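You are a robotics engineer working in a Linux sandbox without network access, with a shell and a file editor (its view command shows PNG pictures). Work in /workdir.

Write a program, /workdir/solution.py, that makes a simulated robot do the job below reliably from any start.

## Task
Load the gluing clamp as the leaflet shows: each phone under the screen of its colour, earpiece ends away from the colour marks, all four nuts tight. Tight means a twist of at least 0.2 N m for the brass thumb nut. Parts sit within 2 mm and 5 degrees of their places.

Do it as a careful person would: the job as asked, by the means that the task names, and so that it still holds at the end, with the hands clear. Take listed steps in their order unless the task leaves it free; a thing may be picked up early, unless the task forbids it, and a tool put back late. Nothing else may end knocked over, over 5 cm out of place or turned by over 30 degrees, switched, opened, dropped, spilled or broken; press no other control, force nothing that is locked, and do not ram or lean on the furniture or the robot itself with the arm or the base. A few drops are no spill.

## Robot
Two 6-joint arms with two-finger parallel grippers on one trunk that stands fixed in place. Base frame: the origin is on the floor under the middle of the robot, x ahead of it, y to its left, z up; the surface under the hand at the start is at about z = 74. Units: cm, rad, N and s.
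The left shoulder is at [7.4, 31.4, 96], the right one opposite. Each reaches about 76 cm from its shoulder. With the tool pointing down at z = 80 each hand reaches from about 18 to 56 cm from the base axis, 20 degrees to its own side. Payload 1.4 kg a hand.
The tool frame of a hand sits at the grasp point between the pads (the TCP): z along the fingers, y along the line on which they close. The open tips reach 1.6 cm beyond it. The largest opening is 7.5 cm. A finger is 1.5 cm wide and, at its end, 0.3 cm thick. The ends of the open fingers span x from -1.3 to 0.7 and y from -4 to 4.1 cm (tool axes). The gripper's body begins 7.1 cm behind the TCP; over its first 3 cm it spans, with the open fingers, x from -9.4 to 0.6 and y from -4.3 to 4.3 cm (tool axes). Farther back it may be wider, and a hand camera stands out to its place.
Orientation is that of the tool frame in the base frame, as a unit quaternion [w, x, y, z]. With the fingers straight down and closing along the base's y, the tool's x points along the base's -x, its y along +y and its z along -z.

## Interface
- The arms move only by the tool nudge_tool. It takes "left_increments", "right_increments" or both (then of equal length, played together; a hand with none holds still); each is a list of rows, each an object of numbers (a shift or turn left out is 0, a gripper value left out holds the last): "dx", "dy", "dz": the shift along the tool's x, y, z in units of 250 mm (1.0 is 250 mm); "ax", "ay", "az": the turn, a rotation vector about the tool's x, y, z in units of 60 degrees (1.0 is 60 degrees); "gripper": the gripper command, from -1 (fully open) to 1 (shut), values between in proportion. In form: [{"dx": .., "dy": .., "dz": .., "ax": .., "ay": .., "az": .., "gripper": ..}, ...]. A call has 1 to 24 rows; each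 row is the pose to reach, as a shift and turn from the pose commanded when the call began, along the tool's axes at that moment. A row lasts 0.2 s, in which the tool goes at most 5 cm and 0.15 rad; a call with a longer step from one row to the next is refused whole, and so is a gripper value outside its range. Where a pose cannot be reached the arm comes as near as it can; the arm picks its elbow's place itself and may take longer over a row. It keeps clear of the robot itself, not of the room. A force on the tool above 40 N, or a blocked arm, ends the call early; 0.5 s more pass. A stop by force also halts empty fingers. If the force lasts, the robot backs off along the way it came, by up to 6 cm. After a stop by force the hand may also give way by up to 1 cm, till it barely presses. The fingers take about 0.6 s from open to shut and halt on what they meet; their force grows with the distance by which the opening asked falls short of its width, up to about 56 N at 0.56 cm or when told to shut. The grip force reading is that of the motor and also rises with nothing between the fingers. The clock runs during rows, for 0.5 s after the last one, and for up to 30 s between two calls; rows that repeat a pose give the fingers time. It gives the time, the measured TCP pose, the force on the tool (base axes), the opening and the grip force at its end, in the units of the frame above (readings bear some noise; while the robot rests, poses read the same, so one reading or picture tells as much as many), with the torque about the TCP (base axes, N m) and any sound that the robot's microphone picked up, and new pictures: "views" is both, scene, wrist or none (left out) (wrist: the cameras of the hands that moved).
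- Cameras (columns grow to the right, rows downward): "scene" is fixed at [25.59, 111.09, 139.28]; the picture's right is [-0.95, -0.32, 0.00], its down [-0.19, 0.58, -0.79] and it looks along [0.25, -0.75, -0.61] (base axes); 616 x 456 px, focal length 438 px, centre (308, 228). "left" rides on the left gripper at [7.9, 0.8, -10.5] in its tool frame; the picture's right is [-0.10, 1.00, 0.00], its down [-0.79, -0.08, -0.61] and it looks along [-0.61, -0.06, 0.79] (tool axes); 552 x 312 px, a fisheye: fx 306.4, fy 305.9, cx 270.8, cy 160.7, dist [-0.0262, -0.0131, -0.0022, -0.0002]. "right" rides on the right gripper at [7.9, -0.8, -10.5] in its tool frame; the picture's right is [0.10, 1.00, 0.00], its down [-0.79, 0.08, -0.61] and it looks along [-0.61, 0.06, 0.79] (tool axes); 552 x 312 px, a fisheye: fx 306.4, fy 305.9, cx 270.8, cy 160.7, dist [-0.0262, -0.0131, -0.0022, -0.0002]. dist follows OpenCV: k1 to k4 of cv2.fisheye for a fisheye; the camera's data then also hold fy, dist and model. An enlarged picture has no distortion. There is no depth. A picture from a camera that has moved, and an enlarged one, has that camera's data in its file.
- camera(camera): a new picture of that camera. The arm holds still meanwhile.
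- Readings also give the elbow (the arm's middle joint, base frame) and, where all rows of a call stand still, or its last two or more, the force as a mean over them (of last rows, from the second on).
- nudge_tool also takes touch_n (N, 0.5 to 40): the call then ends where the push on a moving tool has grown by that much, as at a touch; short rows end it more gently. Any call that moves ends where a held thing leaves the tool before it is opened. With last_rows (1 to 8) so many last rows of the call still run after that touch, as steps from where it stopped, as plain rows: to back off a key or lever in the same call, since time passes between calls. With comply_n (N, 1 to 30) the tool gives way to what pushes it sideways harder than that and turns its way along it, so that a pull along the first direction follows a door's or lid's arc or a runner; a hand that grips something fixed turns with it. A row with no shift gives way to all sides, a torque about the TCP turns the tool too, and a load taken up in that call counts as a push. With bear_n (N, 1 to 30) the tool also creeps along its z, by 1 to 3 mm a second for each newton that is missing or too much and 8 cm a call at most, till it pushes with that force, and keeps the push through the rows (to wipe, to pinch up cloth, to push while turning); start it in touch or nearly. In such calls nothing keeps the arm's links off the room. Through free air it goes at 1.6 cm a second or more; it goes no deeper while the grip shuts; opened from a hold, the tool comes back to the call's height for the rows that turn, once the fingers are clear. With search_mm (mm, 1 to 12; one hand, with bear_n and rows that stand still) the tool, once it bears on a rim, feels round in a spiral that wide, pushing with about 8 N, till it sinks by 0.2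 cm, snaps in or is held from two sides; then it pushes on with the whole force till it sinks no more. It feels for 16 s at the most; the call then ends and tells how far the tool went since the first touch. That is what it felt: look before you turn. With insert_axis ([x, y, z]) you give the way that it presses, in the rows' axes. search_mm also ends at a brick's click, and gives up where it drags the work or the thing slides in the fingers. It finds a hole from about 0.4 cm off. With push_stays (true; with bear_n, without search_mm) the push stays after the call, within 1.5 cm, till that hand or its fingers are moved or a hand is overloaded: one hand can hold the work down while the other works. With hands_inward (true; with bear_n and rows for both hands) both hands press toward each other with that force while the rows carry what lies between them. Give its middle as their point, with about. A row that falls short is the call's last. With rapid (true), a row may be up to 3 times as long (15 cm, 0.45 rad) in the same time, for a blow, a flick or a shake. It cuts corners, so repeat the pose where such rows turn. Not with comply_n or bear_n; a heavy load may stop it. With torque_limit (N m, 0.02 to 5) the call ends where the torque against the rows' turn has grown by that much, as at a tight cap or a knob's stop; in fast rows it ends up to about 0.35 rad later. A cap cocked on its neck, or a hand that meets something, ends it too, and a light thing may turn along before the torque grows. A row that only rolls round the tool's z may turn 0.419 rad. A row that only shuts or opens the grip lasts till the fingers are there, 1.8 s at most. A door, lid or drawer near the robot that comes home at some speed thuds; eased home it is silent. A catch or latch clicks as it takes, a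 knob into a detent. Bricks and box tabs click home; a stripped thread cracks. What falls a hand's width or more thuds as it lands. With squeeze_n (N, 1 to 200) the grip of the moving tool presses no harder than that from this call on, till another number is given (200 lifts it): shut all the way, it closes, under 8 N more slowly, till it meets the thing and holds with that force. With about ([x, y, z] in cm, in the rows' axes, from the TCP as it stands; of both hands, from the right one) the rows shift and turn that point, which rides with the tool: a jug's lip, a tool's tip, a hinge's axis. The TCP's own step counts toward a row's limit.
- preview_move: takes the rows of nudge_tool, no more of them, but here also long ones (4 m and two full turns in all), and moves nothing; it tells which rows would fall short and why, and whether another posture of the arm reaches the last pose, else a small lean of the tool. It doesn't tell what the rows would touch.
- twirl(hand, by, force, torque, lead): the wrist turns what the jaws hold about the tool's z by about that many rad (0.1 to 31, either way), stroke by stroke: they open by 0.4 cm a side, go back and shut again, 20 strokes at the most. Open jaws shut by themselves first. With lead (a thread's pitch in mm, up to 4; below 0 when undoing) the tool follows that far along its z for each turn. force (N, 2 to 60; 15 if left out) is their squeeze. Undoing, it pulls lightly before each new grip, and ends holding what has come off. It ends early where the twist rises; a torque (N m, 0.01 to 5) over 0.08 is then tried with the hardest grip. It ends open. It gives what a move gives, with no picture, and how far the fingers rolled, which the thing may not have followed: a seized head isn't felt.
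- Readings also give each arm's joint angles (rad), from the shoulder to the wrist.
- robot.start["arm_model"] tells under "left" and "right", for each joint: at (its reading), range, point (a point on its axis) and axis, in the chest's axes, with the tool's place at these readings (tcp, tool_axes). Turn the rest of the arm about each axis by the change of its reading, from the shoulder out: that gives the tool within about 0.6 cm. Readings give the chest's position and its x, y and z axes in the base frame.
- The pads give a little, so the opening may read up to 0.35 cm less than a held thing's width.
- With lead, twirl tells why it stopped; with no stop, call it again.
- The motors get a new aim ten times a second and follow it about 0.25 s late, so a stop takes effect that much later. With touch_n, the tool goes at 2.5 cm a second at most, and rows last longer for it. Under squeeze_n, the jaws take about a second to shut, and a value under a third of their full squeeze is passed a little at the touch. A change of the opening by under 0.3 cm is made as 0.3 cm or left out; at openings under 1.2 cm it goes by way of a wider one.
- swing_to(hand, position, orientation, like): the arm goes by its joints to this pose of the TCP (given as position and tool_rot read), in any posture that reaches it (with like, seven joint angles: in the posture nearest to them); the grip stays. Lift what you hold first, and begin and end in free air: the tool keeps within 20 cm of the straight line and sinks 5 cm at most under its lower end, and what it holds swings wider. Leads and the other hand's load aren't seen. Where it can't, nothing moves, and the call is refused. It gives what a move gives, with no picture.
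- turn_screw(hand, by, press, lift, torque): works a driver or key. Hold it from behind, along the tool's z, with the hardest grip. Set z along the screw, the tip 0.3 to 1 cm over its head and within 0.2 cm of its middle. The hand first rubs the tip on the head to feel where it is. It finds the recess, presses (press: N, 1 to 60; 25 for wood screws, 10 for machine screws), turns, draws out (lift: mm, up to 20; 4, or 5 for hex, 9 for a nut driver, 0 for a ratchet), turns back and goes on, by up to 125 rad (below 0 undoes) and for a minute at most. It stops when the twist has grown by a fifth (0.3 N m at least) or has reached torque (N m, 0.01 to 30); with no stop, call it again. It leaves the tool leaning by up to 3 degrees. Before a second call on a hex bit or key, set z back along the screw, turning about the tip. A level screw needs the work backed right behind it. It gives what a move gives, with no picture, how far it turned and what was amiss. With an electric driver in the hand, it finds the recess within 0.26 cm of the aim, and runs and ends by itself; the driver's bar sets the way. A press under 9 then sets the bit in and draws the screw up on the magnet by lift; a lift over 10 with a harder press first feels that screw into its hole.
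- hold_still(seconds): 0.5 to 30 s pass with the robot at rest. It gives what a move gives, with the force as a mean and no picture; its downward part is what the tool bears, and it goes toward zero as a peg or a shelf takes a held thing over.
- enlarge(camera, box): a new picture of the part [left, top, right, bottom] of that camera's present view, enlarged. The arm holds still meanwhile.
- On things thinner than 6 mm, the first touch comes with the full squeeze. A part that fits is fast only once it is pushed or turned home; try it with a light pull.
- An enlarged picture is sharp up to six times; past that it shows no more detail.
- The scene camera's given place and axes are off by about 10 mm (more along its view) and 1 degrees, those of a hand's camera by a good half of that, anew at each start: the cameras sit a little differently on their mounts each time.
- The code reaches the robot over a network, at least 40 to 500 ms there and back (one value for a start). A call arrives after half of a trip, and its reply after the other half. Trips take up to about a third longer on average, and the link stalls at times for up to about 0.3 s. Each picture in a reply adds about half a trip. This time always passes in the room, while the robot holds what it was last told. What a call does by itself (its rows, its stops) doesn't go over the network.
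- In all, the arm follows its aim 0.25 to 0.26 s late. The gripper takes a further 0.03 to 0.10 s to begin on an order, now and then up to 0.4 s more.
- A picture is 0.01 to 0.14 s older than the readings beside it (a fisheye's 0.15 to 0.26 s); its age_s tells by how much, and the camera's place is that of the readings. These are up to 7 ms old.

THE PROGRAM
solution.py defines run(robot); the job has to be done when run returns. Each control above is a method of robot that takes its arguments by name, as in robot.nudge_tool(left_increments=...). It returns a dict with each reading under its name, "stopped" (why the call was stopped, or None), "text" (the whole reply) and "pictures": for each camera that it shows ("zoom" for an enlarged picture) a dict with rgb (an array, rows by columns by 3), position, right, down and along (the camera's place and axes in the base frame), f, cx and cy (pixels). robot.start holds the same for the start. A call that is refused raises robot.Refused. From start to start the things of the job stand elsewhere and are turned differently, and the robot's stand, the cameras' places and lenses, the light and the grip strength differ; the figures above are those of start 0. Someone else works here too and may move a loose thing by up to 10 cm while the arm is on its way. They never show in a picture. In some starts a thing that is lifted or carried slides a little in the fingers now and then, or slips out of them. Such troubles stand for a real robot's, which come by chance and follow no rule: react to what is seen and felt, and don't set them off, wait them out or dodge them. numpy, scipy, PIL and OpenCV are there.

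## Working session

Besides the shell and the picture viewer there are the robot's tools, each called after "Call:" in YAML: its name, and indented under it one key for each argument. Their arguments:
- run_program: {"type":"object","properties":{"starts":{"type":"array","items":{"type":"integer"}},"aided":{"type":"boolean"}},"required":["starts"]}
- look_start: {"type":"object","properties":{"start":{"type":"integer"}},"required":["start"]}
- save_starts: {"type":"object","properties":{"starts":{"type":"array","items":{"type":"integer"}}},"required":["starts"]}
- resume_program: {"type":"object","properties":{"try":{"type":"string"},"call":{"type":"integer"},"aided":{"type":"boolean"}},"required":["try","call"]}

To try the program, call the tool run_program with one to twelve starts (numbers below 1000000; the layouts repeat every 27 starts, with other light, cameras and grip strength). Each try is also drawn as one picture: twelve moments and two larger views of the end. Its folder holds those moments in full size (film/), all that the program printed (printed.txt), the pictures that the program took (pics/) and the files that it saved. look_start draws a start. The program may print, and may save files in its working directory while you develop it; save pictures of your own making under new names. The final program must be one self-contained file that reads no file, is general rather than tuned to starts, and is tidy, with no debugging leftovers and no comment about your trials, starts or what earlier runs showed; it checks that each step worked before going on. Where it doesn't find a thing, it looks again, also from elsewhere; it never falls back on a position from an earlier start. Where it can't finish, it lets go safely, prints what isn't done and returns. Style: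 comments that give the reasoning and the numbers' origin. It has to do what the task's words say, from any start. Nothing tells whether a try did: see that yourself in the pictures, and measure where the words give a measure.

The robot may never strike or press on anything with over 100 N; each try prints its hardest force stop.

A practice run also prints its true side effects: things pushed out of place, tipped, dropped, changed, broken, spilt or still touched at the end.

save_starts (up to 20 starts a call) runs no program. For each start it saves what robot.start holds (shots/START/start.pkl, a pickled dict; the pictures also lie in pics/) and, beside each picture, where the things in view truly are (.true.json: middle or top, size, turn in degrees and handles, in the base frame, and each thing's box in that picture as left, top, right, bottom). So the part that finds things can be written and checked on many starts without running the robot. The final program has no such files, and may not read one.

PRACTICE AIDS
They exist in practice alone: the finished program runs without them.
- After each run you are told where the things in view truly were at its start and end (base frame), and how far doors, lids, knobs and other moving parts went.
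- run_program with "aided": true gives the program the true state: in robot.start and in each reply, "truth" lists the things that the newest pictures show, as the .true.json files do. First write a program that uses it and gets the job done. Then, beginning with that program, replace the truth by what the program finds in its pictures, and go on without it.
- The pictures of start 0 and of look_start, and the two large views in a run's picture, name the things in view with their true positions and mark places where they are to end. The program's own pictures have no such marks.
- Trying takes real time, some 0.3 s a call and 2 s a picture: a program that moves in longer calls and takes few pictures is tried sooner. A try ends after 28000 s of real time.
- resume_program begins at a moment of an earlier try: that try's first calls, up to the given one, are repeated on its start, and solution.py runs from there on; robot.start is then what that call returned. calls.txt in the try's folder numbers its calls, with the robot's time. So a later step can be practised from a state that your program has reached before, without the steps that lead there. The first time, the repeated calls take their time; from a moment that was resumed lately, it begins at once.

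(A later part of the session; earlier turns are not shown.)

```bash
cd /workdir; cat src/60_bench.py
```

```text
# ---------------------------------------------------------------- the bench

# Spreads of a guess, as `fit` takes them: of a thing at an unknown height, and of one lying where it was seen.
LOOSE, LYING = (2.0, 2.0, 0.08, 0.1), (1.0, 0.3, 0.03, 0.1)


class Thing:
    def __init__(self, shape, T):
        self.shape, self.T = shape, T
        self.seat = None  # its pose in the bed's frame, once it is in place

    def covers(self, points, margin=0.0):
        return (np.abs(apply(inv(self.T), points)[..., :2]) < self.shape.half + margin).all(-1)

    def overlaps(self, other):
        return self.covers(other.T[:3, 3], 0.5) or other.covers(self.T[:3, 3], 0.5)


def like(shape, T, other):
    """Of the poses in which a shape looks the same as at T, the one with the nearest heading to the other."""
    angle = heading(inv(T) @ other)
    return T @ turn(z=angle - wrap(angle, shape.period) if shape.period else angle)


class Bench:
    """Knows where the things are, in one world frame to which both arms are calibrated."""

    # Views over each arm's half of the table, as `Arm.polar` takes them, and others for a second look.
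    SWEEP = [(-40, 24, 94, 25, -8), (-40, 39, 93, 20, 0), (0, 38, 92, -15, 0),
             (0, 22, 94, 0, -8), (40, 27, 94, -25, -8), (35, 40, 92, -25, 0)]
    SECOND_SWEEP = [(-55, 34, 95, 0, 0), (-45, 44, 90, 10, 10), (-25, 45, 90, 0, 10), (-20, 30, 92, -40, -5),
                    (-15, 26, 90, 70, 0), (20, 30, 92, 45, -5), (20, 45, 90, 0, 10), (50, 42, 92, 10, 0)]

    def __init__(self, robot):
        self.robot = robot
        self.left, self.right = self.arms = Arm(robot, 'left'), Arm(robot, 'right')
        self.level = 74.0  # the table's height as the task gives it; the calibration refines it
        self.bed, self.things = None, []
        self.stands = []  # where screens have been taken off their stands
        self.random = np.random.default_rng(0)

    def park(self, arm):
        rest = arm.polar(-40, 26, self.level + 21)
        if norm(arm.T[:3, 3] - rest[:3, 3]) > 5:
            arm.go(*self.route(arm, rest))

    def travel(self, arm, goal, **options):
        """Takes an empty hand to the goal over everything; the other arm makes way first."""
        self.park(self.arms[arm is self.left])
        arm.go(*self.route(arm, goal), **options)

    def route(self, arm, goal):
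        """A nut on a stud's tip reaches 8.3 cm over the table, and the fingertips 1.8 below the TCP."""
        ends, z = (arm.T, goal), self.level + 11.5
        if norm((goal - arm.T)[:2, 3]) < 2 and norm(gap(*ends)[3:]) < 0.15:
            return [goal]
        return [arm.within_reach(shift(z=z - T[2, 3]) @ T) for T in ends if T[2, 3] < z - 1] + [goal]

    def tour(self, arm, goals):
        pictures = []
        for goal in goals:
            try:
                self.travel(arm, goal, opening=7.5)
                pictures.append(arm.look())
            except Trouble as trouble:
                print('A view is left out:', trouble)
        return pictures

    def circle_round(self, arm, point):
        """Views that turn each joint differently, so that their errors can be told apart."""
        return self.tour(arm, [arm.view(point, distance, arm.bearing(point) + yaw * DEG, tilt * DEG)
                               for distance, yaw, tilt in ((23, -55, 0), (27, -20, 25), (21, 0, 0), (23, 55, 0))])

    def detect(self, picture, shapes, trust, raised=(0,)):
        """The things of these shapes that the picture shows; of two in one place the likelier counts."""
        x, y, _ = picture.ground((270, 110), self.level)
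        found = []
        for shape in shapes:
            for height in self.level + shape.top + np.array(raised):
                for T in picture.candidates(shape, shift(x, y, height), 28, COUNT.get(shape, 1) + 2):
                    seen = picture.sight(shape, T, 0.6, trust)
                    if seen.colour > 0.6:
                        seen = self.other_ways(picture, shape, seen, trust, leaning=len(raised) > 1)
                    if seen.merit > 0.76 and seen.share > 0.55 and seen.cover > 0.55 and seen.count > 20:
                        found.append((Thing(shape, seen.T), seen))
        kept = []
        for thing, seen in sorted(found, key=lambda f: -f[1].merit):
            if thing.shape is BED or not any(other.shape is not BED and thing.overlaps(other) for other, _ in kept):
                kept.append((thing, seen))
        return kept

    @staticmethod
    def other_ways(picture, shape, seen, trust, others=(), leaning=False):
        """The templates tell neither a screen's ends apart, nor how a thing leans."""
        tries = [seen]
        if shape.kind == 'screen':
            tries.append(picture.sight(shape, seen.T @ turn(z=np.pi), 0.4, trust, others))
        if shape is NUT and seen.share < 0.9:
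            middle = seen.T[:3, 3] - (0, 0, 0.3)
            tries += [picture.sight(NUT, pose(middle, rot((*axis, 0))), 0.5, (1.0, 0.3, 0.3, 0.05), others)
                      for axis in np.vstack([circle(0.6, 6), [(0, 0)]])]
        elif leaning and seen.share < 0.8:
            tries += [picture.sight(shape, T @ turn(*axis), 0.6, (1.0, 1.0, 0.2, 0.1), others)
                      for T in [s.T for s in tries] for axis in circle(0.25, 4)]
        return max(tries, key=lambda s: s.share - 0.05 * slope(s.T))

    def calibrate(self, sightings):
        """Finds the arms' errors under which all views agree on where each landmark lies flat."""
        shapes = list(dict.fromkeys(shape for _, shape, _ in sightings))
        first = {shape: seen.T for _, shape, seen in sorted(sightings, key=lambda s: s[2].merit)}
        # What the error model leaves over is about 0.1 cm and 0.003 rad.
        floor = np.diag([0.1] * 3 + [0.003] * 3) ** 2
        # From afar a screen's ends may be mixed up; it is symmetric enough to serve all the same.
        terms = [(self.arms.index(p.arm), p.q, shapes.index(shape),
                  inv(p.arm.true(p.q)) @ like(PLATEN if shape.kind == 'screen' else shape, seen.T, first[shape]),
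                  np.linalg.inv(np.linalg.cholesky(4 * seen.spread + floor))) for p, shape, seen in sightings]
        spreads = np.tile([0.04] * 6 + [0.012] * 3 + [0.008] * 3 + [0.25] * 3, 2)

        def misses(x):
            errors, places = x[:30].reshape(2, 15), x[31:].reshape(-1, 3)
            marks = [flat(u, v, x[30] + shape.top, yaw) for shape, (u, v, yaw) in zip(shapes, places)]
            out = np.array([W @ gap(marks[k], self.arms[i].true(q, errors[i]) @ T) for i, q, k, T, W in terms])
            # A landmark that was mistaken or moved must not pull the rest.
            out /= (1 + (out ** 2).sum(1, keepdims=True) / 12) ** 0.4
            return np.r_[out.ravel(), x[:30] / spreads, (x[30] - 74.0) / 0.3]
        start = np.r_[self.left.errors, self.right.errors, self.level,
                      np.ravel([(*first[shape][:2, 3], heading(first[shape])) for shape in shapes])]
        x = least_squares(misses, start, x_scale='jac', max_nfev=30, ftol=1e-4).x
        self.left.errors, self.right.errors, self.level = x[:15], x[15:30], x[30]
        note('calibrated', x[30], '\n', x[:12] / DEG, x[12:15], '\n', x[15:27] / DEG, x[27:30], '\n', norm(misses(x)[:-31].reshape(-1, 6)))  # dev
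        return {shape: flat(u, v, x[30] + shape.top, yaw) for shape, (u, v, yaw) in zip(shapes, x[31:].reshape(-1, 3))}

    def landmarks(self, pictures):
        """Sightings of the things that there is only one of."""
        shapes = [BED, *PHONE.values(), *SCREEN.values()]
        return [(picture, thing.shape, seen) for picture in pictures
                for thing, seen in self.detect(picture.arm.locate(picture), shapes, LOOSE)
                if seen.share > 0.7 and seen.merit > 0.82]

    def survey(self):
        pictures, sightings = [], []
        for arm in (self.right, self.left):
            taken = self.tour(arm, [arm.polar(*view) for view in self.SWEEP])
            arm.settle_in(taken)
            found = self.landmarks(taken)
            if len(found) < 3 or not any(shape is BED for _, shape, _ in sightings + found) and arm is self.left:
                more = self.tour(arm, [arm.polar(*view) for view in self.SECOND_SWEEP])
                taken, found = taken + more, found + self.landmarks(more)
            # The left arm loads the bed, so it is calibrated there; the right one at the screens.
            near = [seen.T[:3, 3] for _, shape, seen in found if shape.kind == ('bed', 'screen')[arm is self.right]]
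            more = self.circle_round(arm, np.median(near, axis=0)) if near else []
            pictures, sightings = pictures + taken + more, sightings + found + self.landmarks(more)
        if not any(shape is BED for _, shape, _ in sightings):
            raise Trouble('the clamp bed was not found')
        self.bed = Thing(BED, self.calibrate(sightings)[BED])
        self.take_stock(pictures, COUNT)
        for arm in self.arms:
            if self.missing(COUNT):
                self.take_stock(self.tour(arm, [arm.polar(*view) for view in self.SECOND_SWEEP]), self.missing(COUNT))

    def missing(self, shapes):
        """The shapes of which too few are known, and those that they could be taken for."""
        kinds = {shape.kind for shape in shapes if sum(t.shape is shape for t in self.things) < COUNT[shape]}
        return [shape for shape in COUNT if shape.kind in kinds]

    def take_stock(self, pictures, shapes, trust=LYING, raised=(0,)):
        """Enters the loose things that the pictures show, in place of those that they contradict."""
        groups = []
        found = [f for picture in pictures for f in self.detect(picture.arm.locate(picture), shapes, trust, raised)]
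        for thing, seen in sorted(found, key=lambda f: np.trace(f[1].spread[:3, :3]) / (f[1].merit - 0.7) ** 2):
            u, v, _ = apply(inv(self.bed.T), thing.T[:3, 3])
            # Behind the bed stands the leaflet, with drawings of all the parts.
            if u > 12 and abs(v) < 24 or not -0.8 < thing.T[2, 3] - self.level - thing.shape.thick < 7.5:
                continue
            vote = (seen.merit - 0.7) * seen.cover
            for group in groups:
                if group[1].shape is thing.shape and norm((group[1].T - thing.T)[:2, 3]) < 1.5 and (
                        thing.shape is NUT or abs(wrap(heading(group[1].T) - heading(thing.T), np.pi)) < 0.3):
                    group[0] += vote
                    break
            else:
                groups.append([vote, thing])
        stock = [thing for thing in self.things if thing.seat is not None or thing.shape not in shapes]
        # A thing that has fallen may lie on another, but not in the place of one of its own kind.
        for thing in [group[1] for group in sorted(groups, key=lambda g: -g[0])] + self.things:
            rivals = [t for t in stock if t.shape.kind == thing.shape.kind or abs((t.T - thing.T)[2, 3]) < 0.6
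                      or len(raised) == 1]
            if thing not in stock and sum(t.shape is thing.shape for t in stock) < COUNT[thing.shape] and not any(
                    thing.overlaps(t) for t in rivals):
                stock.append(thing)
        self.things = stock
        note('stock', *['\n  %s %s %.0f t%.0f v%.2f' % (g[1].shape.name, g[1].T[:3, 3], heading(g[1].T) / DEG, slope(g[1].T) / DEG, g[0]) + ' -' * (g[1] not in stock) for g in groups])  # dev

    def search(self, shapes, near=None):
        """Looks for missing things: round the place where one was last, else over the whole table."""
        if near is None:
            # Each time from other places, since glare may whiten a thing from one side.
            tours = [(arm, [arm.within_reach(arm.polar(*view + self.random.uniform(-1, 1, 5) * (8, 2, 2, 20, 5)))])
                     for sweep in (self.SECOND_SWEEP, self.SWEEP) for arm in self.arms for view in sweep]
        else:
            arm = min(self.arms, key=lambda a: norm((near - a.chain.base)[:2]))
            tours = [(arm, [arm.view(near, distance, arm.bearing(near) + yaw * DEG)])
                     for distance, yaw in ((27, 0), (29, 50), (29, -50), (21, 20))]
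        for arm, goals in tours:
            if self.missing(shapes):
                # A thing may have come to lie beside the mat, on another thing or on the bed.
                self.take_stock(self.tour(arm, goals), self.missing(shapes), LOOSE, (-0.5, 1.3, 3.2))

    def lose(self, thing):
        """Strikes a thing off, and looks for it round its last place."""
        self.things = [t for t in self.things if t is not thing]
        self.search([thing.shape], np.r_[thing.T[:2, 3], self.level + 1.5])

    def spot(self, picture, thing, radius, trust=LYING):
        """Looks for a thing within the radius of its last place, and takes the nearest good match."""
        shape, found = thing.shape, []
        others = [(t.shape.solids[0], t.T) for t in self.things if (t.T - thing.T)[2, 3] > 0.1]
        rivals = [t for t in self.things if t is not thing and t.shape.kind == shape.kind]
        yaws = heading(thing.T) + np.arange(-3, 4) * 0.6 / norm(shape.half) if radius < 5 and shape.period else None
        guesses = picture.candidates(shape, shift(*thing.T[:3, 3]), radius, 3, others, yaws)
        for T, reach in [(thing.T, 0.15), (thing.T, 0.5)] + [(T, 0.5) for T in guesses]:
            if any(t.covers(T[:3, 3]) for t in rivals):
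                continue
            seen = self.other_ways(picture, shape, picture.sight(shape, T, reach, trust, others), trust, others)
            note('  spot?', shape.name, seen.share, seen.colour, seen.cover, seen.count, gap(thing.T, seen.T))  # dev
            if seen.share > 0.55 and seen.merit > 0.66 and seen.cover > 0.35 and seen.count > 30:
                found.append(seen)
        if found:
            seen = max(found, key=lambda s: s.share + s.colour / 2 - 0.01 * norm((s.T - thing.T)[:2, 3]))
            shown(picture, shape, seen)  # dev
            note('  spot', shape.name, seen.share, seen.colour, seen.cover, seen.count, gap(thing.T, like(shape, seen.T, thing.T)))  # dev
            thing.T = like(shape, seen.T, thing.T)
        return bool(found)

    def spot_bed(self, picture):
        """Refreshes the bed's pose, and with it those of the things in place on it."""
        others = [(t.shape.solids[0], t.T) for t in self.things]
        seen = picture.sight(BED, self.bed.T, 0.5, (0.5, 0.3, 0.015, 0.03), others)
        if seen.share < 0.7:
            tries = picture.candidates(BED, self.bed.T, 6, 2, others, np.arange(-8, 9) * 0.03)
            tries += [self.bed.T @ shift(u, v) for u, v in circle(0.5, 4)]
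            seen = max([seen] + [picture.sight(BED, T, 0.5, (1.0, 0.3, 0.015, 0.05), others) for T in tries],
                       key=lambda s: s.share)
        note('  bed', seen.share, seen.count, gap(self.bed.T, seen.T), np.sqrt(np.diag(seen.spread))[:3])  # dev
        shown(picture, BED, seen)  # dev
        if seen.share < 0.5 or seen.count < 50:
            return False
        self.bed.T = seen.T
        for thing in self.things:
            if thing.seat is not None:
                thing.T = self.bed.T @ thing.seat
        return True

    def obstacles(self, but):
        """Points on everything that a hand could run into."""
        points = [apply(t.T, t.shape.skin) for t in self.things + [self.bed] if t is not but]
        points += [apply(T, STAND) for T in self.stands]
        # The robot itself, with the room that preview_move asks for: the trunk's front edge and the arms' columns.
        points.append(np.c_[np.full(100, 14.5), np.arange(-50, 50), np.full(100, 83.0)])
        points += [arm.chain.base + prism(circle(8), z, z + 2) for arm in self.arms for z in range(84, 104, 4)]
        return np.vstack(points)
```

```bash
cd /workdir; cat src/70_hands.py src/80_nuts.py
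```

```text
# ---------------------------------------------------------------- moving the parts

TIP = np.array([0.15, 0, 1.8])  # the point between the fingers that meets a table first, in the tool frame
SQUEEZE = {'phone': 20, 'screen': 12, 'pad': 6, 'platen': 20, 'bar': 50, 'nut': 20}
CLOSE_UP = (115, 0, 427, 312)  # the square of the fisheye's picture round the fingers
TILTS = np.array([0, 8, 16, 23, 29, 34, 39]) * DEG  # at 40 degrees the camera would come down to the table


def lifted(T, height):
    return shift(z=height) @ T


def pinch(depth, along, yaw, tilt):
    """The tool's pose in a part's frame, with the tips that far under its top face and ahead of its middle."""
    return shift(z=-depth) @ turn(z=yaw) @ shift(along) @ tool_axes(0, tilt) @ shift(*-TIP)


def nut_pinch(depth, yaw, tilt):
    """The pads reach 1.3 cm ahead of the tips when upright, and less the more they tilt."""
    return pinch(depth, -0.55 + 0.6 * max(tilt, 0), yaw, tilt)


@lru_cache
def pinches(shape):
    """Ways to hold a part across its width, each with a cost, cheapest first."""
    if shape is NUT:
        ways = [((tilt / 0.7) ** 2, nut_pinch(1.1, yaw, tilt))
                for tilt in np.r_[TILTS, -TILTS[1:4], 0.8] for yaw in np.arange(0, 360, 15) * DEG]
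    elif shape is BAR:
        # Tilted, and held toward its far end, a bar shows the hole in that end between the fingers.
        ways = [(((tilt - 0.4) / 0.25) ** 2 + ((along - 2) / 2) ** 2, pinch(0.9, along, yaw, tilt))
                for tilt in TILTS[2:] for along in range(-1, 5) for yaw in (0, np.pi)]
    else:
        # A hold a little short of the middle lets the camera see both ends.
        ways = [((tilt / 0.5) ** 2 + ((along + 1.3 - tilt) / 2.4) ** 2, pinch(shape.thick, along, yaw, tilt))
                for tilt in TILTS for along in np.arange(-4.3, 1.8, 0.5) for yaw in (0, np.pi)]
    return sorted(ways, key=lambda way: way[0])


def span(shape):
    """The opening to go round a part: little for the wide ones, for there is little room beside the studs."""
    return 2 * shape.half[1] + (1.6 if shape in (BAR, NUT) else 0.9)


class Hands(Bench):
    """Picks parts up and lays them down."""

    def __init__(self, robot):
        super().__init__(robot)
        self.load = None  # the arm, the thing in its hand and where that lay
        self.failures = 0

    def room(self, T, opening, obstacles):
        """The least distance of the hand from the obstacles, but for those that the fingertips may stand on."""
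        near = obstacles[norm(obstacles[:, :2] - T[:2, 3]) < 20]
        points, above = apply(inv(T), near), near[:, 2] > apply(T, TIP)[2] + 0.3
        return min(*[body.clearance(points[above]).min(initial=9) for body in finger_bodies(opening)],
                   CAMERA_BODY.clearance(points).min(initial=9),
                   apply(T, CAMERA_BODY.vertices)[:, 2].min() - self.level - 0.4)

    def pose_cost(self, arm, T, opening, obstacles):
        """How awkward a tool pose is; infinite where it is out of reach or runs into something."""
        slack = arm.slack(arm.solve(lifted(T, 1)))
        room = self.room(T, opening, obstacles) if slack > 0 else -1
        return np.inf if room < -0.15 else 3 * ramp(room, 0.7, -0.15) ** 2 + 1.5 * ramp(slack, 0.3, 0) ** 2

    @staticmethod
    def endings(arm, shape, goal, hold):
        """Poses that serve as well as the goal, each with a cost."""
        if shape is NUT:
            yaw = arm.bearing(goal[:3, 3]) - heading(hold @ turn(y=np.pi))
            return [(abs(by) / 2, flat(*goal[:3, 3], yaw + by)) for by in (0, -0.7, 0.7)]
        # A bar's holes take the studs' tips even when it is rolled, which gains 0.45 cm of reach a degree.
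        rolls = np.arange(-18, 19, 3) * DEG if shape is BAR else [0]
        return [((roll / 0.1) ** 2, goal @ turn(z=yaw) @ turn(x=roll))
                for yaw in np.arange(0, 2 * np.pi, shape.period) for roll in sorted(rolls, key=abs)]

    def best_hold(self, arm, thing, start, goal):
        """The cheapest (cost, hold, end pose) to take a thing from one pose to another, or None."""
        obstacles, opening, best = self.obstacles(thing), span(thing.shape), (np.inf,)
        ground = apply(start, thing.shape.solids[0].vertices)[:, 2].min() - 0.5 * (thing.shape is NUT)
        tips = [TIP + (x, y, 0) for x in (0, -1.1) for y in (-opening / 2, opening / 2)]
        for cost, hold in pinches(thing.shape):
            if cost > best[0]:
                break
            if apply(start @ hold, tips)[:, 2].min() < max(ground, self.level - 0.1) - 0.3:
                continue
            # After failures, chance has a say, so that the same one is not met for ever.
            cost += self.pose_cost(arm, start @ hold, opening, obstacles) + 0.3 * self.failures * self.random.random()
            for extra, T in self.endings(arm, thing.shape, goal, hold):
                total = cost + extra + self.pose_cost(arm, T @ hold, opening, obstacles) if cost + extra < best[0] else np.inf
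                if total < best[0]:
                    best = total, hold, T
        return best if best[0] < np.inf else None

    def hover(self, arm, held, goal, height):
        """Comes down onto a height over the goal; from the same side each time, the lag is the same."""
        T = goal @ inv(held)
        above = [arm.within_reach(lifted(T, height + 1.5))] * int((arm.T - T)[2, 3] < height + 1.2)
        arm.go(*above, lifted(T, height), speed=1.5)

    def approach(self, arm, thing, hold):
        """Looks at a thing from over the hold. False where it lies too differently for the plan."""
        planned, back = thing.T, min(1, thing.shape.half[0] / 6)
        self.travel(arm, arm.within_reach(lifted(planned @ hold @ shift(back, 0, -1.5), 3)), opening=span(thing.shape))
        picture = arm.look()
        if not self.spot(picture, thing, 13):
            self.lose(thing)
            raise Trouble(f'the {thing.shape.name} was not where it had been seen')
        d = gap(planned, thing.T)
        return norm(d[:3]) < 1.2 and norm(d[3:]) < (0.25 if thing.shape is NUT else 0.12)

    def pick(self, arm, thing, hold):
        """Returns the thing's pose in the tool frame."""
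        shape, back = thing.shape, inv(hold)

        def look():
            before = thing.T
            if not self.spot(arm.look(CLOSE_UP), thing, 1.5) or abs(gap(before, thing.T)[5]) > 0.2:
                raise Trouble(f'the {shape.name} does not lie between the fingers as planned')
            return (arm.T @ back - thing.T)[2, 3]
        self.hover(arm, back, thing.T, shape.thick + 0.6)
        look()
        arm.trim(back, thing.T, 0.12)
        # A screen and a nut have no table under the tips to stop them.
        arm.lower((arm.T @ back - thing.T)[2, 3] - 0.15 * (shape.kind in ('screen', 'nut')))
        height = look()
        if height > 0.4 * shape.thick:
            arm.lower(height)
            height = look()
        note('before grip', slope(hold) / DEG, gap(thing.T @ hold, arm.T))  # dev
        if height > 0.65 * shape.thick:
            raise Trouble(f'the fingers did not get down beside the {shape.name}')
        arm.relax()
        arm.grip(0, SQUEEZE[shape.kind])
        note('gripped', arm.opening, arm.reply[arm.side + '_grip_force'], gap(thing.T @ hold, arm.T))  # dev
        if not self.holds(arm, shape):
            raise Trouble(f'the fingers missed the {shape.name}')
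        self.load, held = (arm, thing, thing.T), inv(arm.T) @ thing.T
        held[1, 3] = 0
        arm.go(arm.within_reach(lifted(arm.T, 2.5)), speed=1.5)
        return self.spot_held(arm, arm.look(CLOSE_UP), thing, held, 0.3)

    @staticmethod
    def holds(arm, shape):
        """The opening reads up to 0.35 cm less than a held thing's width, and foam gives more."""
        return -(0.9 if shape is PAD else 0.45) < arm.opening - 2 * shape.half[1] < 0.2

    def spot_held(self, arm, picture, thing, held, reach=0.1):
        """Refreshes the pose in the hand: a part may slide along the fingers or tip between them."""
        if not self.holds(arm, thing.shape):
            raise Trouble(f'the {thing.shape.name} has left the fingers')
        shape = make_pad(arm.opening + 0.03) if thing.shape is PAD else thing.shape
        thing.T, trust = arm.T @ held, (0.3, 0.3, 0.05, 0.03)
        seen = picture.sight(shape, thing.T, reach, trust)
        # A bar's long edges fit wherever it has slid to.
        if seen.share < 0.75 or shape is BAR:
            pivot = shift(apply(inv(held), TIP)[0])
            guesses = [thing.T @ pivot @ turn(y=tip) @ inv(pivot) @ shift(u, 0, w)
                       for u in (-1.2, -0.6, -0.25, 0, 0.25, 0.6, 1.2)
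                       for w, tip in ((0, 0), (-0.4, 0), (0, -0.25), (0, -0.1), (0, 0.1), (0, 0.25))[:1 if seen.share > 0.75 else 6]]
            other = max((picture.sight(shape, T, 0.3, trust) for T in guesses), key=lambda s: s.share)
            seen = other if other.share > seen.share + 0.02 else seen
        note('  held', seen.share, seen.colour, seen.count, gap(thing.T, seen.T), np.sqrt(np.diag(seen.spread))[:3])  # dev
        shown(picture, thing.shape, seen)  # dev
        if seen.share < 0.5:
            raise Trouble(f'the {shape.name} is not made out in the fingers')
        thing.T = seen.T
        return inv(arm.T) @ seen.T

    def carry(self, arm, thing, held, goal):
        """As low as clears everything, and by a lane before the bed, so that a slip does no harm."""
        start, obstacles = arm.T @ held, self.obstacles(thing)
        (_, a, _), (_, b, _) = (apply(inv(self.bed.T), T[:3, 3]) for T in (start, goal))
        lane = []
        if thing.shape not in (BAR, NUT) and abs(b) < 16 < abs(a):
            lane = [apply(self.bed.T, (u, v, 0))[:2] for u, v in ((-14, np.sign(a) * 21), (-14, b / 2), (-5, 0.7 * b))]
        for z in max(start[2, 3], goal[2, 3] + 2.3) + np.array([0, 1.5, 3, 4.5, 6, 7.5]):
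            stops = [lifted(start, z - start[2, 3])] + [pose((*p, z), goal[:3, :3]) for p in lane + [goal[:2, 3]]]
            stops = [arm.within_reach(T @ inv(held)) for T in stops + [lifted(goal, 2.3)]]
            way = [arm.true(q) for q in arm.rows_through(stops, 1.5)]
            if all(self.room(T, round(arm.opening, 1), obstacles) > 0.1
                   and thing.shape.solids[0].clearance(apply(inv(T @ held), obstacles)).min() > 0.9 for T in way):
                break
        note('carry at', z)  # dev
        try:
            arm.go(*stops)
        finally:
            thing.T = arm.T @ held

    def release(self, arm, thing):
        arm.grip(span(thing.shape))
        self.load = None

    def set_down(self, arm, thing, held, goal):
        """Lays the held thing down where a few millimetres do not matter."""
        self.carry(arm, thing, held, goal)
        held = self.spot_held(arm, arm.look(CLOSE_UP), thing, held)
        self.hover(arm, held, goal, 0.6)
        arm.trim(held, goal, 0.2)
        arm.lower((arm.T @ held - goal)[2, 3] + 0.15)
        arm.relax()
        thing.T = arm.T @ held
        self.release(arm, thing)
        self.spot(arm.look(CLOSE_UP), thing, 1.5)
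        note('set down', gap(goal, thing.T) * [1, 1, 1, 57, 57, 57])  # dev
        arm.go(arm.within_reach(lifted(arm.T, 4)), speed=1.5)

    def put(self, arm, thing, held, end, seat):
        """Lands the held thing at `end`, from where it goes to its seat; both are in the bed's frame."""
        shape = thing.shape

        def look():
            nonlocal held
            picture = arm.look(CLOSE_UP)
            held = self.spot_held(arm, picture, thing, held)
            if not (self.spot_bed(picture) or self.spot_bed(arm.look())):
                raise Trouble('the bed is not made out')
            miss = gap(end, inv(self.bed.T) @ thing.T)
            note('miss', miss * [1, 1, 1, 57, 57, 57])  # dev
            return miss
        self.carry(arm, thing, held, self.bed.T @ end)
        look()
        for attempt in range(4):
            self.hover(arm, held, self.bed.T @ end, 0.6)
            miss = look()
            for _ in range(5):
                if not arm.trim(held, self.bed.T @ end, 0.05):
                    break
                miss = look()
            arm.lower(miss[2] + 0.7 * (shape in (BAR, NUT)))
            arm.relax()
            miss = look()
            if shape in (BAR, NUT):
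                # On the studs' tips it would have stayed high.
                landed = miss[2] < -0.35 and norm(miss[:2]) < 0.3
            else:
                # Tips that stand out under a screen meet the phone's rim first, up to 0.3 cm high.
                landed = norm(miss[:2]) < 0.09 + 0.02 * attempt and abs(miss[5]) < 0.02 and miss[2] < 0.4
            if landed:
                break
        else:
            raise Trouble(f'the {shape.name} does not land in its place')
        if shape is BAR and slope(end) < 0.06:
            arm.go(lifted(arm.T, seat[2, 3] + 0.2 - end[2, 3] - miss[2]), speed=0.7)
        self.release(arm, thing)
        thing.T = self.bed.T @ like(shape, seat, end)
        self.check(arm, thing, seat)
        arm.go(arm.within_reach(lifted(arm.T, 4)), speed=1.5)

    def check(self, arm, thing, seat):
        """Enters a thing as in place if a close look shows it so: within 1.5 of the 2 mm allowed."""
        shape, picture = thing.shape, arm.look(CLOSE_UP)
        if self.spot(picture, thing, 1.5) and self.spot_bed(picture):
            place = like(shape, inv(self.bed.T) @ thing.T, seat)
            miss = gap(seat, place)
            note('CHECK', shape.name, miss * [1, 1, 1, 57, 57, 57])  # dev
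            # The studs hold a bar or a nut in place, if only it is down on them.
            side, height, angle = (0.4, 0.35, 0.06) if shape in (BAR, NUT) else (0.15, 0.13, 0.035)
            if norm(miss[:2]) < side and miss[2] < height and norm(miss[3:]) < angle:
                thing.seat = place
        return thing.seat is not None


# ---------------------------------------------------------------- turning the nuts

class Nuts(Hands):
    pass
```

```bash
cd /workdir; cat src/90_job.py; cat dev/wrap.py; cat tools/build.sh; cat dev/x5.py; cat dev/x4.py
```

```text
# ---------------------------------------------------------------- the job

def leaflet():
    """The leaflet's steps: for each, the parts with their seats in the bed's frame."""
    steps, w = [], 0.0
    for shapes in (PHONE, SCREEN, dict.fromkeys(COLOURS, PAD), dict.fromkeys(COLOURS, PLATEN)):
        w += shapes['gold'].thick
        steps.append([(shapes[colour], shift(0, NEST_V[colour], w)) for colour in COLOURS])
    steps.append([(BAR, flat(side * STUD_U, 0, w + BAR.thick, np.pi / 2)) for side in (-1, 1)])
    # A nut drops 0.8 cm over a stud's tip before the threads meet.
    steps.append([(NUT, shift(su * STUD_U, sv * STUD_V, STUD_TOP + NUT.thick - 0.8)) for su, sv in CORNERS[::-1]])
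    return steps


class Job(Nuts):
    def seated(self, shape, seat):
        return next((t for t in self.things
                     if t.shape is shape and t.seat is not None and norm((t.seat - seat)[:2, 3]) < 1), None)

    def landing(self, shape, seat):
        """Where the hand has to bring a part: bars and nuts to the studs' tips."""
        return self.bed.T @ (lifted(seat, STUD_TOP + shape.thick - seat[2, 3]) if shape in (BAR, NUT) else seat)

    def pairs(self, free):
        """The loose things, each with the seat for it. One that lies on the bed is in the way, and goes first."""
        loose = [t for t in self.things if t.seat is None and any(t.shape is shape for shape, _ in free)]
        for thing in loose:
            if self.bed.covers(thing.T[:3, 3]):
                return [(thing, min((seat for shape, seat in free if shape is thing.shape),
                                    key=lambda seat: norm((self.bed.T @ seat - thing.T)[:2, 3])))]
        return [(thing, next(seat for shape, seat in free if shape is thing.shape)) for thing in loose]

    def free_spots(self, thing):
        """Poses on the mat, beside or before the bed, where a thing can be laid down for a new hold."""
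        shape, obstacles = thing.shape, self.obstacles(thing)
        spots = [pose(T[:3, 3], self.bed.T[:3, :3]) for T in self.stands if shape.kind == 'screen']
        yaws = np.arange(0, shape.period or 0.1, np.pi / 6)
        spots += [self.bed.T @ flat(u, v, shape.thick - BED.thick, yaw)
                  for v in (0, 21, -21, 26, -26, 31, -31) for u in (-14, -7, 0) for yaw in yaws]
        return [T for T in spots
                if not Thing(shape, T).covers(obstacles[obstacles[:, 2] > T[2, 3] - shape.thick + 0.3], 1.5).any()]

    def relay(self, thing, seat):
        """A way to a spot from which the left arm can take the thing to its seat: (cost, arm, hold, spot)."""
        best = (np.inf,)
        for spot in self.free_spots(thing):
            onward = self.best_hold(self.left, thing, spot, self.landing(thing.shape, seat))
            for arm in self.arms if onward and onward[0] < best[0] else ():
                way = self.best_hold(arm, thing, thing.T, spot)
                if way and way[0] + onward[0] < best[0]:
                    best = way[0] + onward[0], arm, *way[1:]
            if best[0] < 2 + self.direct_cost(thing, seat) or best[0] < np.inf and spot[2, 3] > thing.T[2, 3] - 0.4 and thing.shape.kind == 'screen':
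                break
        return best if best[0] < np.inf else None

    def direct_cost(self, thing, seat):
        """What the hold costs that the seat alone asks for."""
        goal = self.landing(thing.shape, seat)
        way = self.best_hold(self.left, thing, goal, goal)
        return way[0] if way else np.inf

    def advance(self, free):
        """Brings one thing to its seat, or nearer to it."""
        pairs = self.pairs(free)
        ways = [(self.best_hold(self.left, t, t.T, self.landing(t.shape, seat)), t, seat) for t, seat in pairs]
        ways = [(*way, t, seat) for way, t, seat in ways if way]
        if ways:
            cost, hold, end, thing, seat = min(ways, key=lambda way: way[0])
            note('PLAN', thing.shape.name, thing.T[:3, 3], 'to', seat[:3, 3], 'cost', cost, 'hold', hold[:3, 3], 180 - slope(hold) / DEG, 'roll', slope(end) / DEG)  # dev
            end = inv(self.bed.T) @ end
            if self.approach(self.left, thing, hold) and not (
                    self.bed.covers(thing.T[:3, 3]) and self.check(self.left, thing, seat)):
                self.put(self.left, thing, self.take(self.left, thing, hold), end, seat)
            return
        for thing, seat in sorted(pairs, key=lambda pair: norm((pair[0].T - self.bed.T)[:2, 3])):
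            way = self.relay(thing, seat)
            if way:
                cost, arm, hold, spot = way
                note('RELAY', arm.side, thing.shape.name, thing.T[:3, 3], 'to', spot[:3, 3], heading(spot) / DEG, 'cost', cost, 'hold', hold[:3, 3], 180 - slope(hold) / DEG)  # dev
                if self.approach(arm, thing, hold):
                    self.set_down(arm, thing, self.take(arm, thing, hold), spot)
                return
        shapes = [shape for shape, _ in free]
        if not self.missing(shapes):
            raise Trouble(f'no hold is found for the {pairs[0][0].shape.name}')
        self.search(shapes)

    def take(self, arm, thing, hold):
        held = self.pick(arm, thing, hold)
        place = self.load[2]
        if thing.shape.kind == 'screen' and abs(place[2, 3] - self.level - thing.shape.top) < 0.4 and not any(
                norm((place - T)[:2, 3]) < 3 for T in self.stands):
            self.stands.append(place)
        return held

    def recover(self):
        """Frees the hands: what is still held goes back to where it lay, what has fallen is looked for."""
        self.failures += 1
        if self.load:
            arm, thing, place = self.load
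            try:
                if self.holds(arm, thing.shape):
                    held = inv(arm.T) @ thing.T
                    arm.go(arm.within_reach(lifted(arm.T, 2)), speed=1.5)
                    self.set_down(arm, thing, held, place)
            except Trouble as trouble:
                print('While laying it back:', trouble)
        for arm in self.arms:
            with suppress(Trouble):
                if arm.T[2, 3] < self.level + 11:
                    arm.grip(min(arm.opening + 1.2, 7.5))
                    arm.go(arm.within_reach(lifted(arm.T, self.level + 12 - arm.T[2, 3])), speed=2)
        if self.load:
            thing, self.load = self.load[1], None
            self.lose(thing)

    def inspect(self, step):
        """Looks over a finished step; a part that seems out of place gets a close look or is laid anew."""
        middle = apply(self.bed.T, (-1, 0, step[0][1][2, 3]))
        self.travel(self.left, self.left.view(middle, 22, heading(self.bed.T)), opening=7.5)
        picture = self.left.look()
        self.spot_bed(picture)
        for shape, seat in step:
            thing = self.seated(shape, seat)
            found = self.spot(picture, thing, 2.0)
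            miss = gap(seat, like(shape, inv(self.bed.T) @ thing.T, seat))
            note('INSPECT', shape.name, found, miss * [1, 1, 1, 57, 57, 57])  # dev
            if found and norm(miss[:2]) < 0.3 and abs(miss[5]) < 0.06:
                thing.T = self.bed.T @ thing.seat
            else:
                thing.seat = None

    def do(self, step):
        self.failures, inspected = 0, False
        for _ in range(40):
            ckpt(self, step[0][0].kind)  # dev
            free = [(shape, seat) for shape, seat in step if not self.seated(shape, seat)]
            if not free and inspected or self.failures > 8:
                break
            try:
                if free:
                    self.advance(free)
                else:
                    self.inspect(step)
                    inspected = True
            except Trouble as trouble:
                print('Trying again:', trouble)
                note('TROUBLE', trouble)  # dev
                self.recover()
        if free:
            raise Trouble('left out: ' + ', '.join(shape.name for shape, _ in free))


def run(robot):
    job = Job(robot)
    job.survey()
    for step in leaflet():
        job.do(step)


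# ---- dev wrapper
import pickle, time, base64, zlib, sys, traceback, io
np.set_printoptions(suppress=True, precision=2, linewidth=220, floatmode='fixed')
LOG = None
NOTES = sys.stdout
RESUME = globals().get('RESUME')
def note(*a):
    print('[%d %.0f]' % (LOG.n, LOG.t) if LOG else '', *[('%.2f' % x if isinstance(x, (float, np.floating)) else x) for x in a], file=NOTES, flush=True)
class Log:
    def __init__(s, robot):
        s.r = robot; s.L = []; s.start = robot.start; s.Refused = robot.Refused; s.n = 0; s.t = 0; s.seen = []; s.base = 0
        s.add('start', {}, robot.start, 0)
    def add(s, n, k, r, dt):
        pics = {c: dict({a: b for a, b in p.items() if a != 'rgb'}, png=cv2.imencode('.jpg', np.asarray(p['rgb']), [1, 97, cv2.IMWRITE_JPEG_SAMPLING_FACTOR, 0x111111])[1]) for c, p in (r.get('pictures') or {}).items()}
        s.L.append((n, k, dict({a: b for a, b in r.items() if a not in ('pictures', 'text')}, real=dt), pics)); s.t = r.get('time_s', s.t)
    def __getattr__(s, n):
        if n.startswith('__'): raise AttributeError(n)
        f = getattr(s.r, n)
        def g(**k):
            t = time.time()
            try: r = f(**k)
            except s.Refused as e:
                note('REFUSED', n, e); s.n += 1; s.add(n, k, {}, 0); raise
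            s.n += 1; s.add(n, k, r, time.time() - t); return r
        return g
    def save(s): pickle.dump(s.L, open('log.pkl', 'wb')); pickle.dump(s.seen, open('seen.pkl', 'wb'))
def shown(p, shape, seen): LOG.seen.append((p.n, shape.name, inv(p.T) @ seen.T, seen.share, inv(p.hand[0][1]) @ p.T, p.opening))
def all_shapes(): return {s.name: s for s in globals().values() if isinstance(s, Shape)} | {s.name: s for s in COUNT}
class Pk(pickle.Pickler):
    def persistent_id(s, o):
        if isinstance(o, Shape): return ('shape', o.name)
        if isinstance(o, Log): return ('log', 0)
        if isinstance(o, type) and globals().get(o.__name__) is o and not o.__module__.startswith(('scipy', 'numpy')): return ('class', o.__name__)
        if isinstance(o, dict) and 'pictures' in o: return ('dict', {k: v for k, v in o.items() if k != 'pictures'})
class Unpk(pickle.Unpickler):
    def persistent_load(s, p): return all_shapes()[p[1]] if p[0] == 'shape' else LOG if p[0] == 'log' else globals()[p[1]] if p[0] == 'class' else p[1]
def ckpt(H, label=''):
    n = LOG.base + LOG.n
    with open('ck_%d.pkl' % n, 'wb') as f: Pk(f).dump((n, H.__dict__))
    note('CKPT', n, label)
def restore(cls):
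    H = cls.__new__(cls); LOG.base, H.__dict__ = Unpk(io.BytesIO(zlib.decompress(base64.b64decode(RESUME)))).load(); return H
real_run = globals().get('run')
def run(robot):
    global LOG, NOTES
    NOTES = open('notes.txt', 'w')
    LOG = Log(robot); t = time.time(); c = time.process_time()
    try: (globals().get('experiment') or real_run)(LOG)
    except Exception: traceback.print_exc(file=sys.stdout)
    finally:
        note('END real %.0f cpu %.0f' % (time.time() - t, time.process_time() - c)); LOG.save()
#!/bin/bash
# [CK=runs/x/ck_N.pkl] build.sh [experiment.py] : dev build;  build.sh final : final build
cd /workdir
if [ "$1" = final ]; then cat src/[0-9]*.py | grep -v '# dev$' > solution.py
else ( cat src/[0-9]*.py; [ -n "$CK" ] && python3 -c "import sys,zlib,base64;print('RESUME =',base64.b64encode(zlib.compress(open(sys.argv[1],'rb').read())))" $CK; cat dev/wrap.py "$@" ) > solution.py; fi
python3 -m py_compile solution.py && wc -l solution.py
def experiment(robot):
    if RESUME: J = restore(Job)
    else:
        J = Job(robot); J.survey()
    for step in leaflet():
        if not all(J.seated(*s) for s in step): J.do(step)
    ckpt(J, 'end')
def nut_hold(yaw, tilt, depth=1.4):
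    return shift(z=-depth) @ turn(z=yaw) @ shift(-0.75 + 0.9 * tilt) @ tool_axes(0, tilt) @ shift(*-TIP)
def experiment(robot):
    if RESUME: H = restore(Hands)
    else:
        H = Hands(robot); H.survey(); ckpt(H)
    L = H.left; bx = H.bed.T[0, 3]
    (su, sv), tilt = ((-1, 1), 0) if bx < 49 else ((-1, -1), 15 * DEG) if bx < 54 else ((1, 1), 30 * DEG)
    plans = []
    for t in H.things:
        if t.shape is NUT and slope(t.T) < 0.15:
            t.T = shift(*t.T[:3, 3])
            for yaw in np.arange(-120, 121, 15) * DEG:
                T = t.T @ nut_hold(yaw, tilt)
                plans.append((H.pose_cost(L, T, 4.5, H.obstacles(t)) + 0.2 * abs(yaw - L.bearing(t.T[:3, 3])), t, yaw))
    cost, nut, yaw = min(plans, key=lambda p: p[0]); note('PLAN', cost, nut.T[:3, 3], yaw / DEG, tilt / DEG)
    hold = nut_hold(yaw, tilt); back = inv(hold)
    H.travel(L, lifted(nut.T @ hold @ shift(1, 0, -1.5), 3), opening=4.5)
    note(H.spot(L.look(), nut, 2.5)); nut.T = shift(*nut.T[:3, 3])
    H.hover(L, back, nut.T, 1.2)
    note(H.spot(L.look(CLOSE_UP), nut, 1.5), nut.T[:3, 3], slope(nut.T) / DEG); nut.T = shift(*nut.T[:3, 3])
    L.trim(back, nut.T, 0.15); L.lower((L.T @ back - nut.T)[2, 3] - 0.3)
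    H.spot(L.look(CLOSE_UP), nut, 1.0); note('before grip', gap(shift(*nut.T[:3, 3]) @ hold, L.T))
    L.grip(0, 20); note('gripped', L.opening)
    held = inv(L.T) @ nut.T; held[1, 3] = 0
    L.go(lifted(L.T, 3), speed=1.5)
    held = H.spot_held(L, L.look(CLOSE_UP), nut, held)
    axis = held[:3, 2]; held = pose(held[:3, 3], rot(np.cross(back[:3, 2], axis)) @ inv(nut_hold(0, tilt))[:3, :3]); note('held', held[:3, 3], np.cross(back[:3, 2], axis) / DEG)
    stud = lambda w, yaw: shift(*apply(H.bed.T, (su * STUD_U, sv * STUD_V, w))) @ turn(z=yaw)
    mid = L.bearing(stud(0, 0)[:3, 3]); half = 60 * DEG if tilt < 0.4 else 40 * DEG
    goal = lambda: stud(STUD_TOP + 1.4, mid + half)
    L.go(lifted(L.T, 6), lifted(goal(), 2.5) @ inv(held))
    def look():
        nonlocal held
        p = L.look(CLOSE_UP); held = H.spot_held(L, p, nut, held); H.spot_bed(L.look())
        miss = gap(goal(), nut.T); note('miss', miss * [1, 1, 1, 57, 57, 57]); return miss
    look(); H.hover(L, held, goal(), 0.5)
    for _ in range(3):
        miss = look()
        if L.trim(held, goal(), 0.06) == 0: break
    L.lower(miss[2] + 0.2); look(); ckpt(H, 'on stud')
    def arc(w0, w1, y0, y1, back, **k):
        n = int(abs(y1 - y0) / 0.12) + 2
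        rows = [L.solve(stud(w0 + (w1 - w0) * t, y0 + (y1 - y0) * t) @ back) for t in np.linspace(0, 1, n)]
        note('slack', min(map(L.slack, rows)))
        aims, _ = L.lead(rows); L.play(aims + aims[-1:] * 2, **k)
        note('arc', gap(stud(w1, y1) @ back, L.T) * [1, 1, 1, 57, 57, 57], L.reply['left_ft_force'], L.reply['left_moment'], L.opening)
    w = apply(inv(H.bed.T), nut.T[:3, 3])[2]; note('w', w)
    arc(w - 0.2, w - 0.3, mid + half, mid - half, inv(held)); look()
    for i in range(8):
        L.grip(4.2)
        p = L.look(CLOSE_UP); H.spot_bed(p); ok = H.spot(p, nut, 1.0, (0.3, 0.3, 0.1, 0.03))
        P = inv(H.bed.T) @ nut.T; w = P[2, 3]; note('NUT', ok, 'w %.3f' % w, P[:2, 3] - (su * STUD_U, sv * STUD_V), slope(P) / DEG)
        arc(w, w, mid - half, mid + half, nut_hold(0, tilt, 1.0))
        L.grip(0, 15); note('gripped', L.opening)
        arc(w - 0.1, w - 0.15, mid + half, mid - half, nut_hold(0, tilt, 1.0))
    if tilt == 0:
        for i in range(2):
            r = robot.twirl(hand='left', by=12.0, lead=1.25, torque=0.3); note(r['text'][:600]); L.take(r)
            p = L.look(CLOSE_UP); H.spot_bed(p); ok = H.spot(p, nut, 1.0, (0.3, 0.3, 0.1, 0.03))
            P = inv(H.bed.T) @ nut.T; w = P[2, 3]; note('NUT', ok, 'w %.3f' % w, P[:2, 3] - (su * STUD_U, sv * STUD_V), slope(P) / DEG)
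        L.aim = None
    L.grip(5); L.go(lifted(L.T, 4)); L.look(CLOSE_UP)
```

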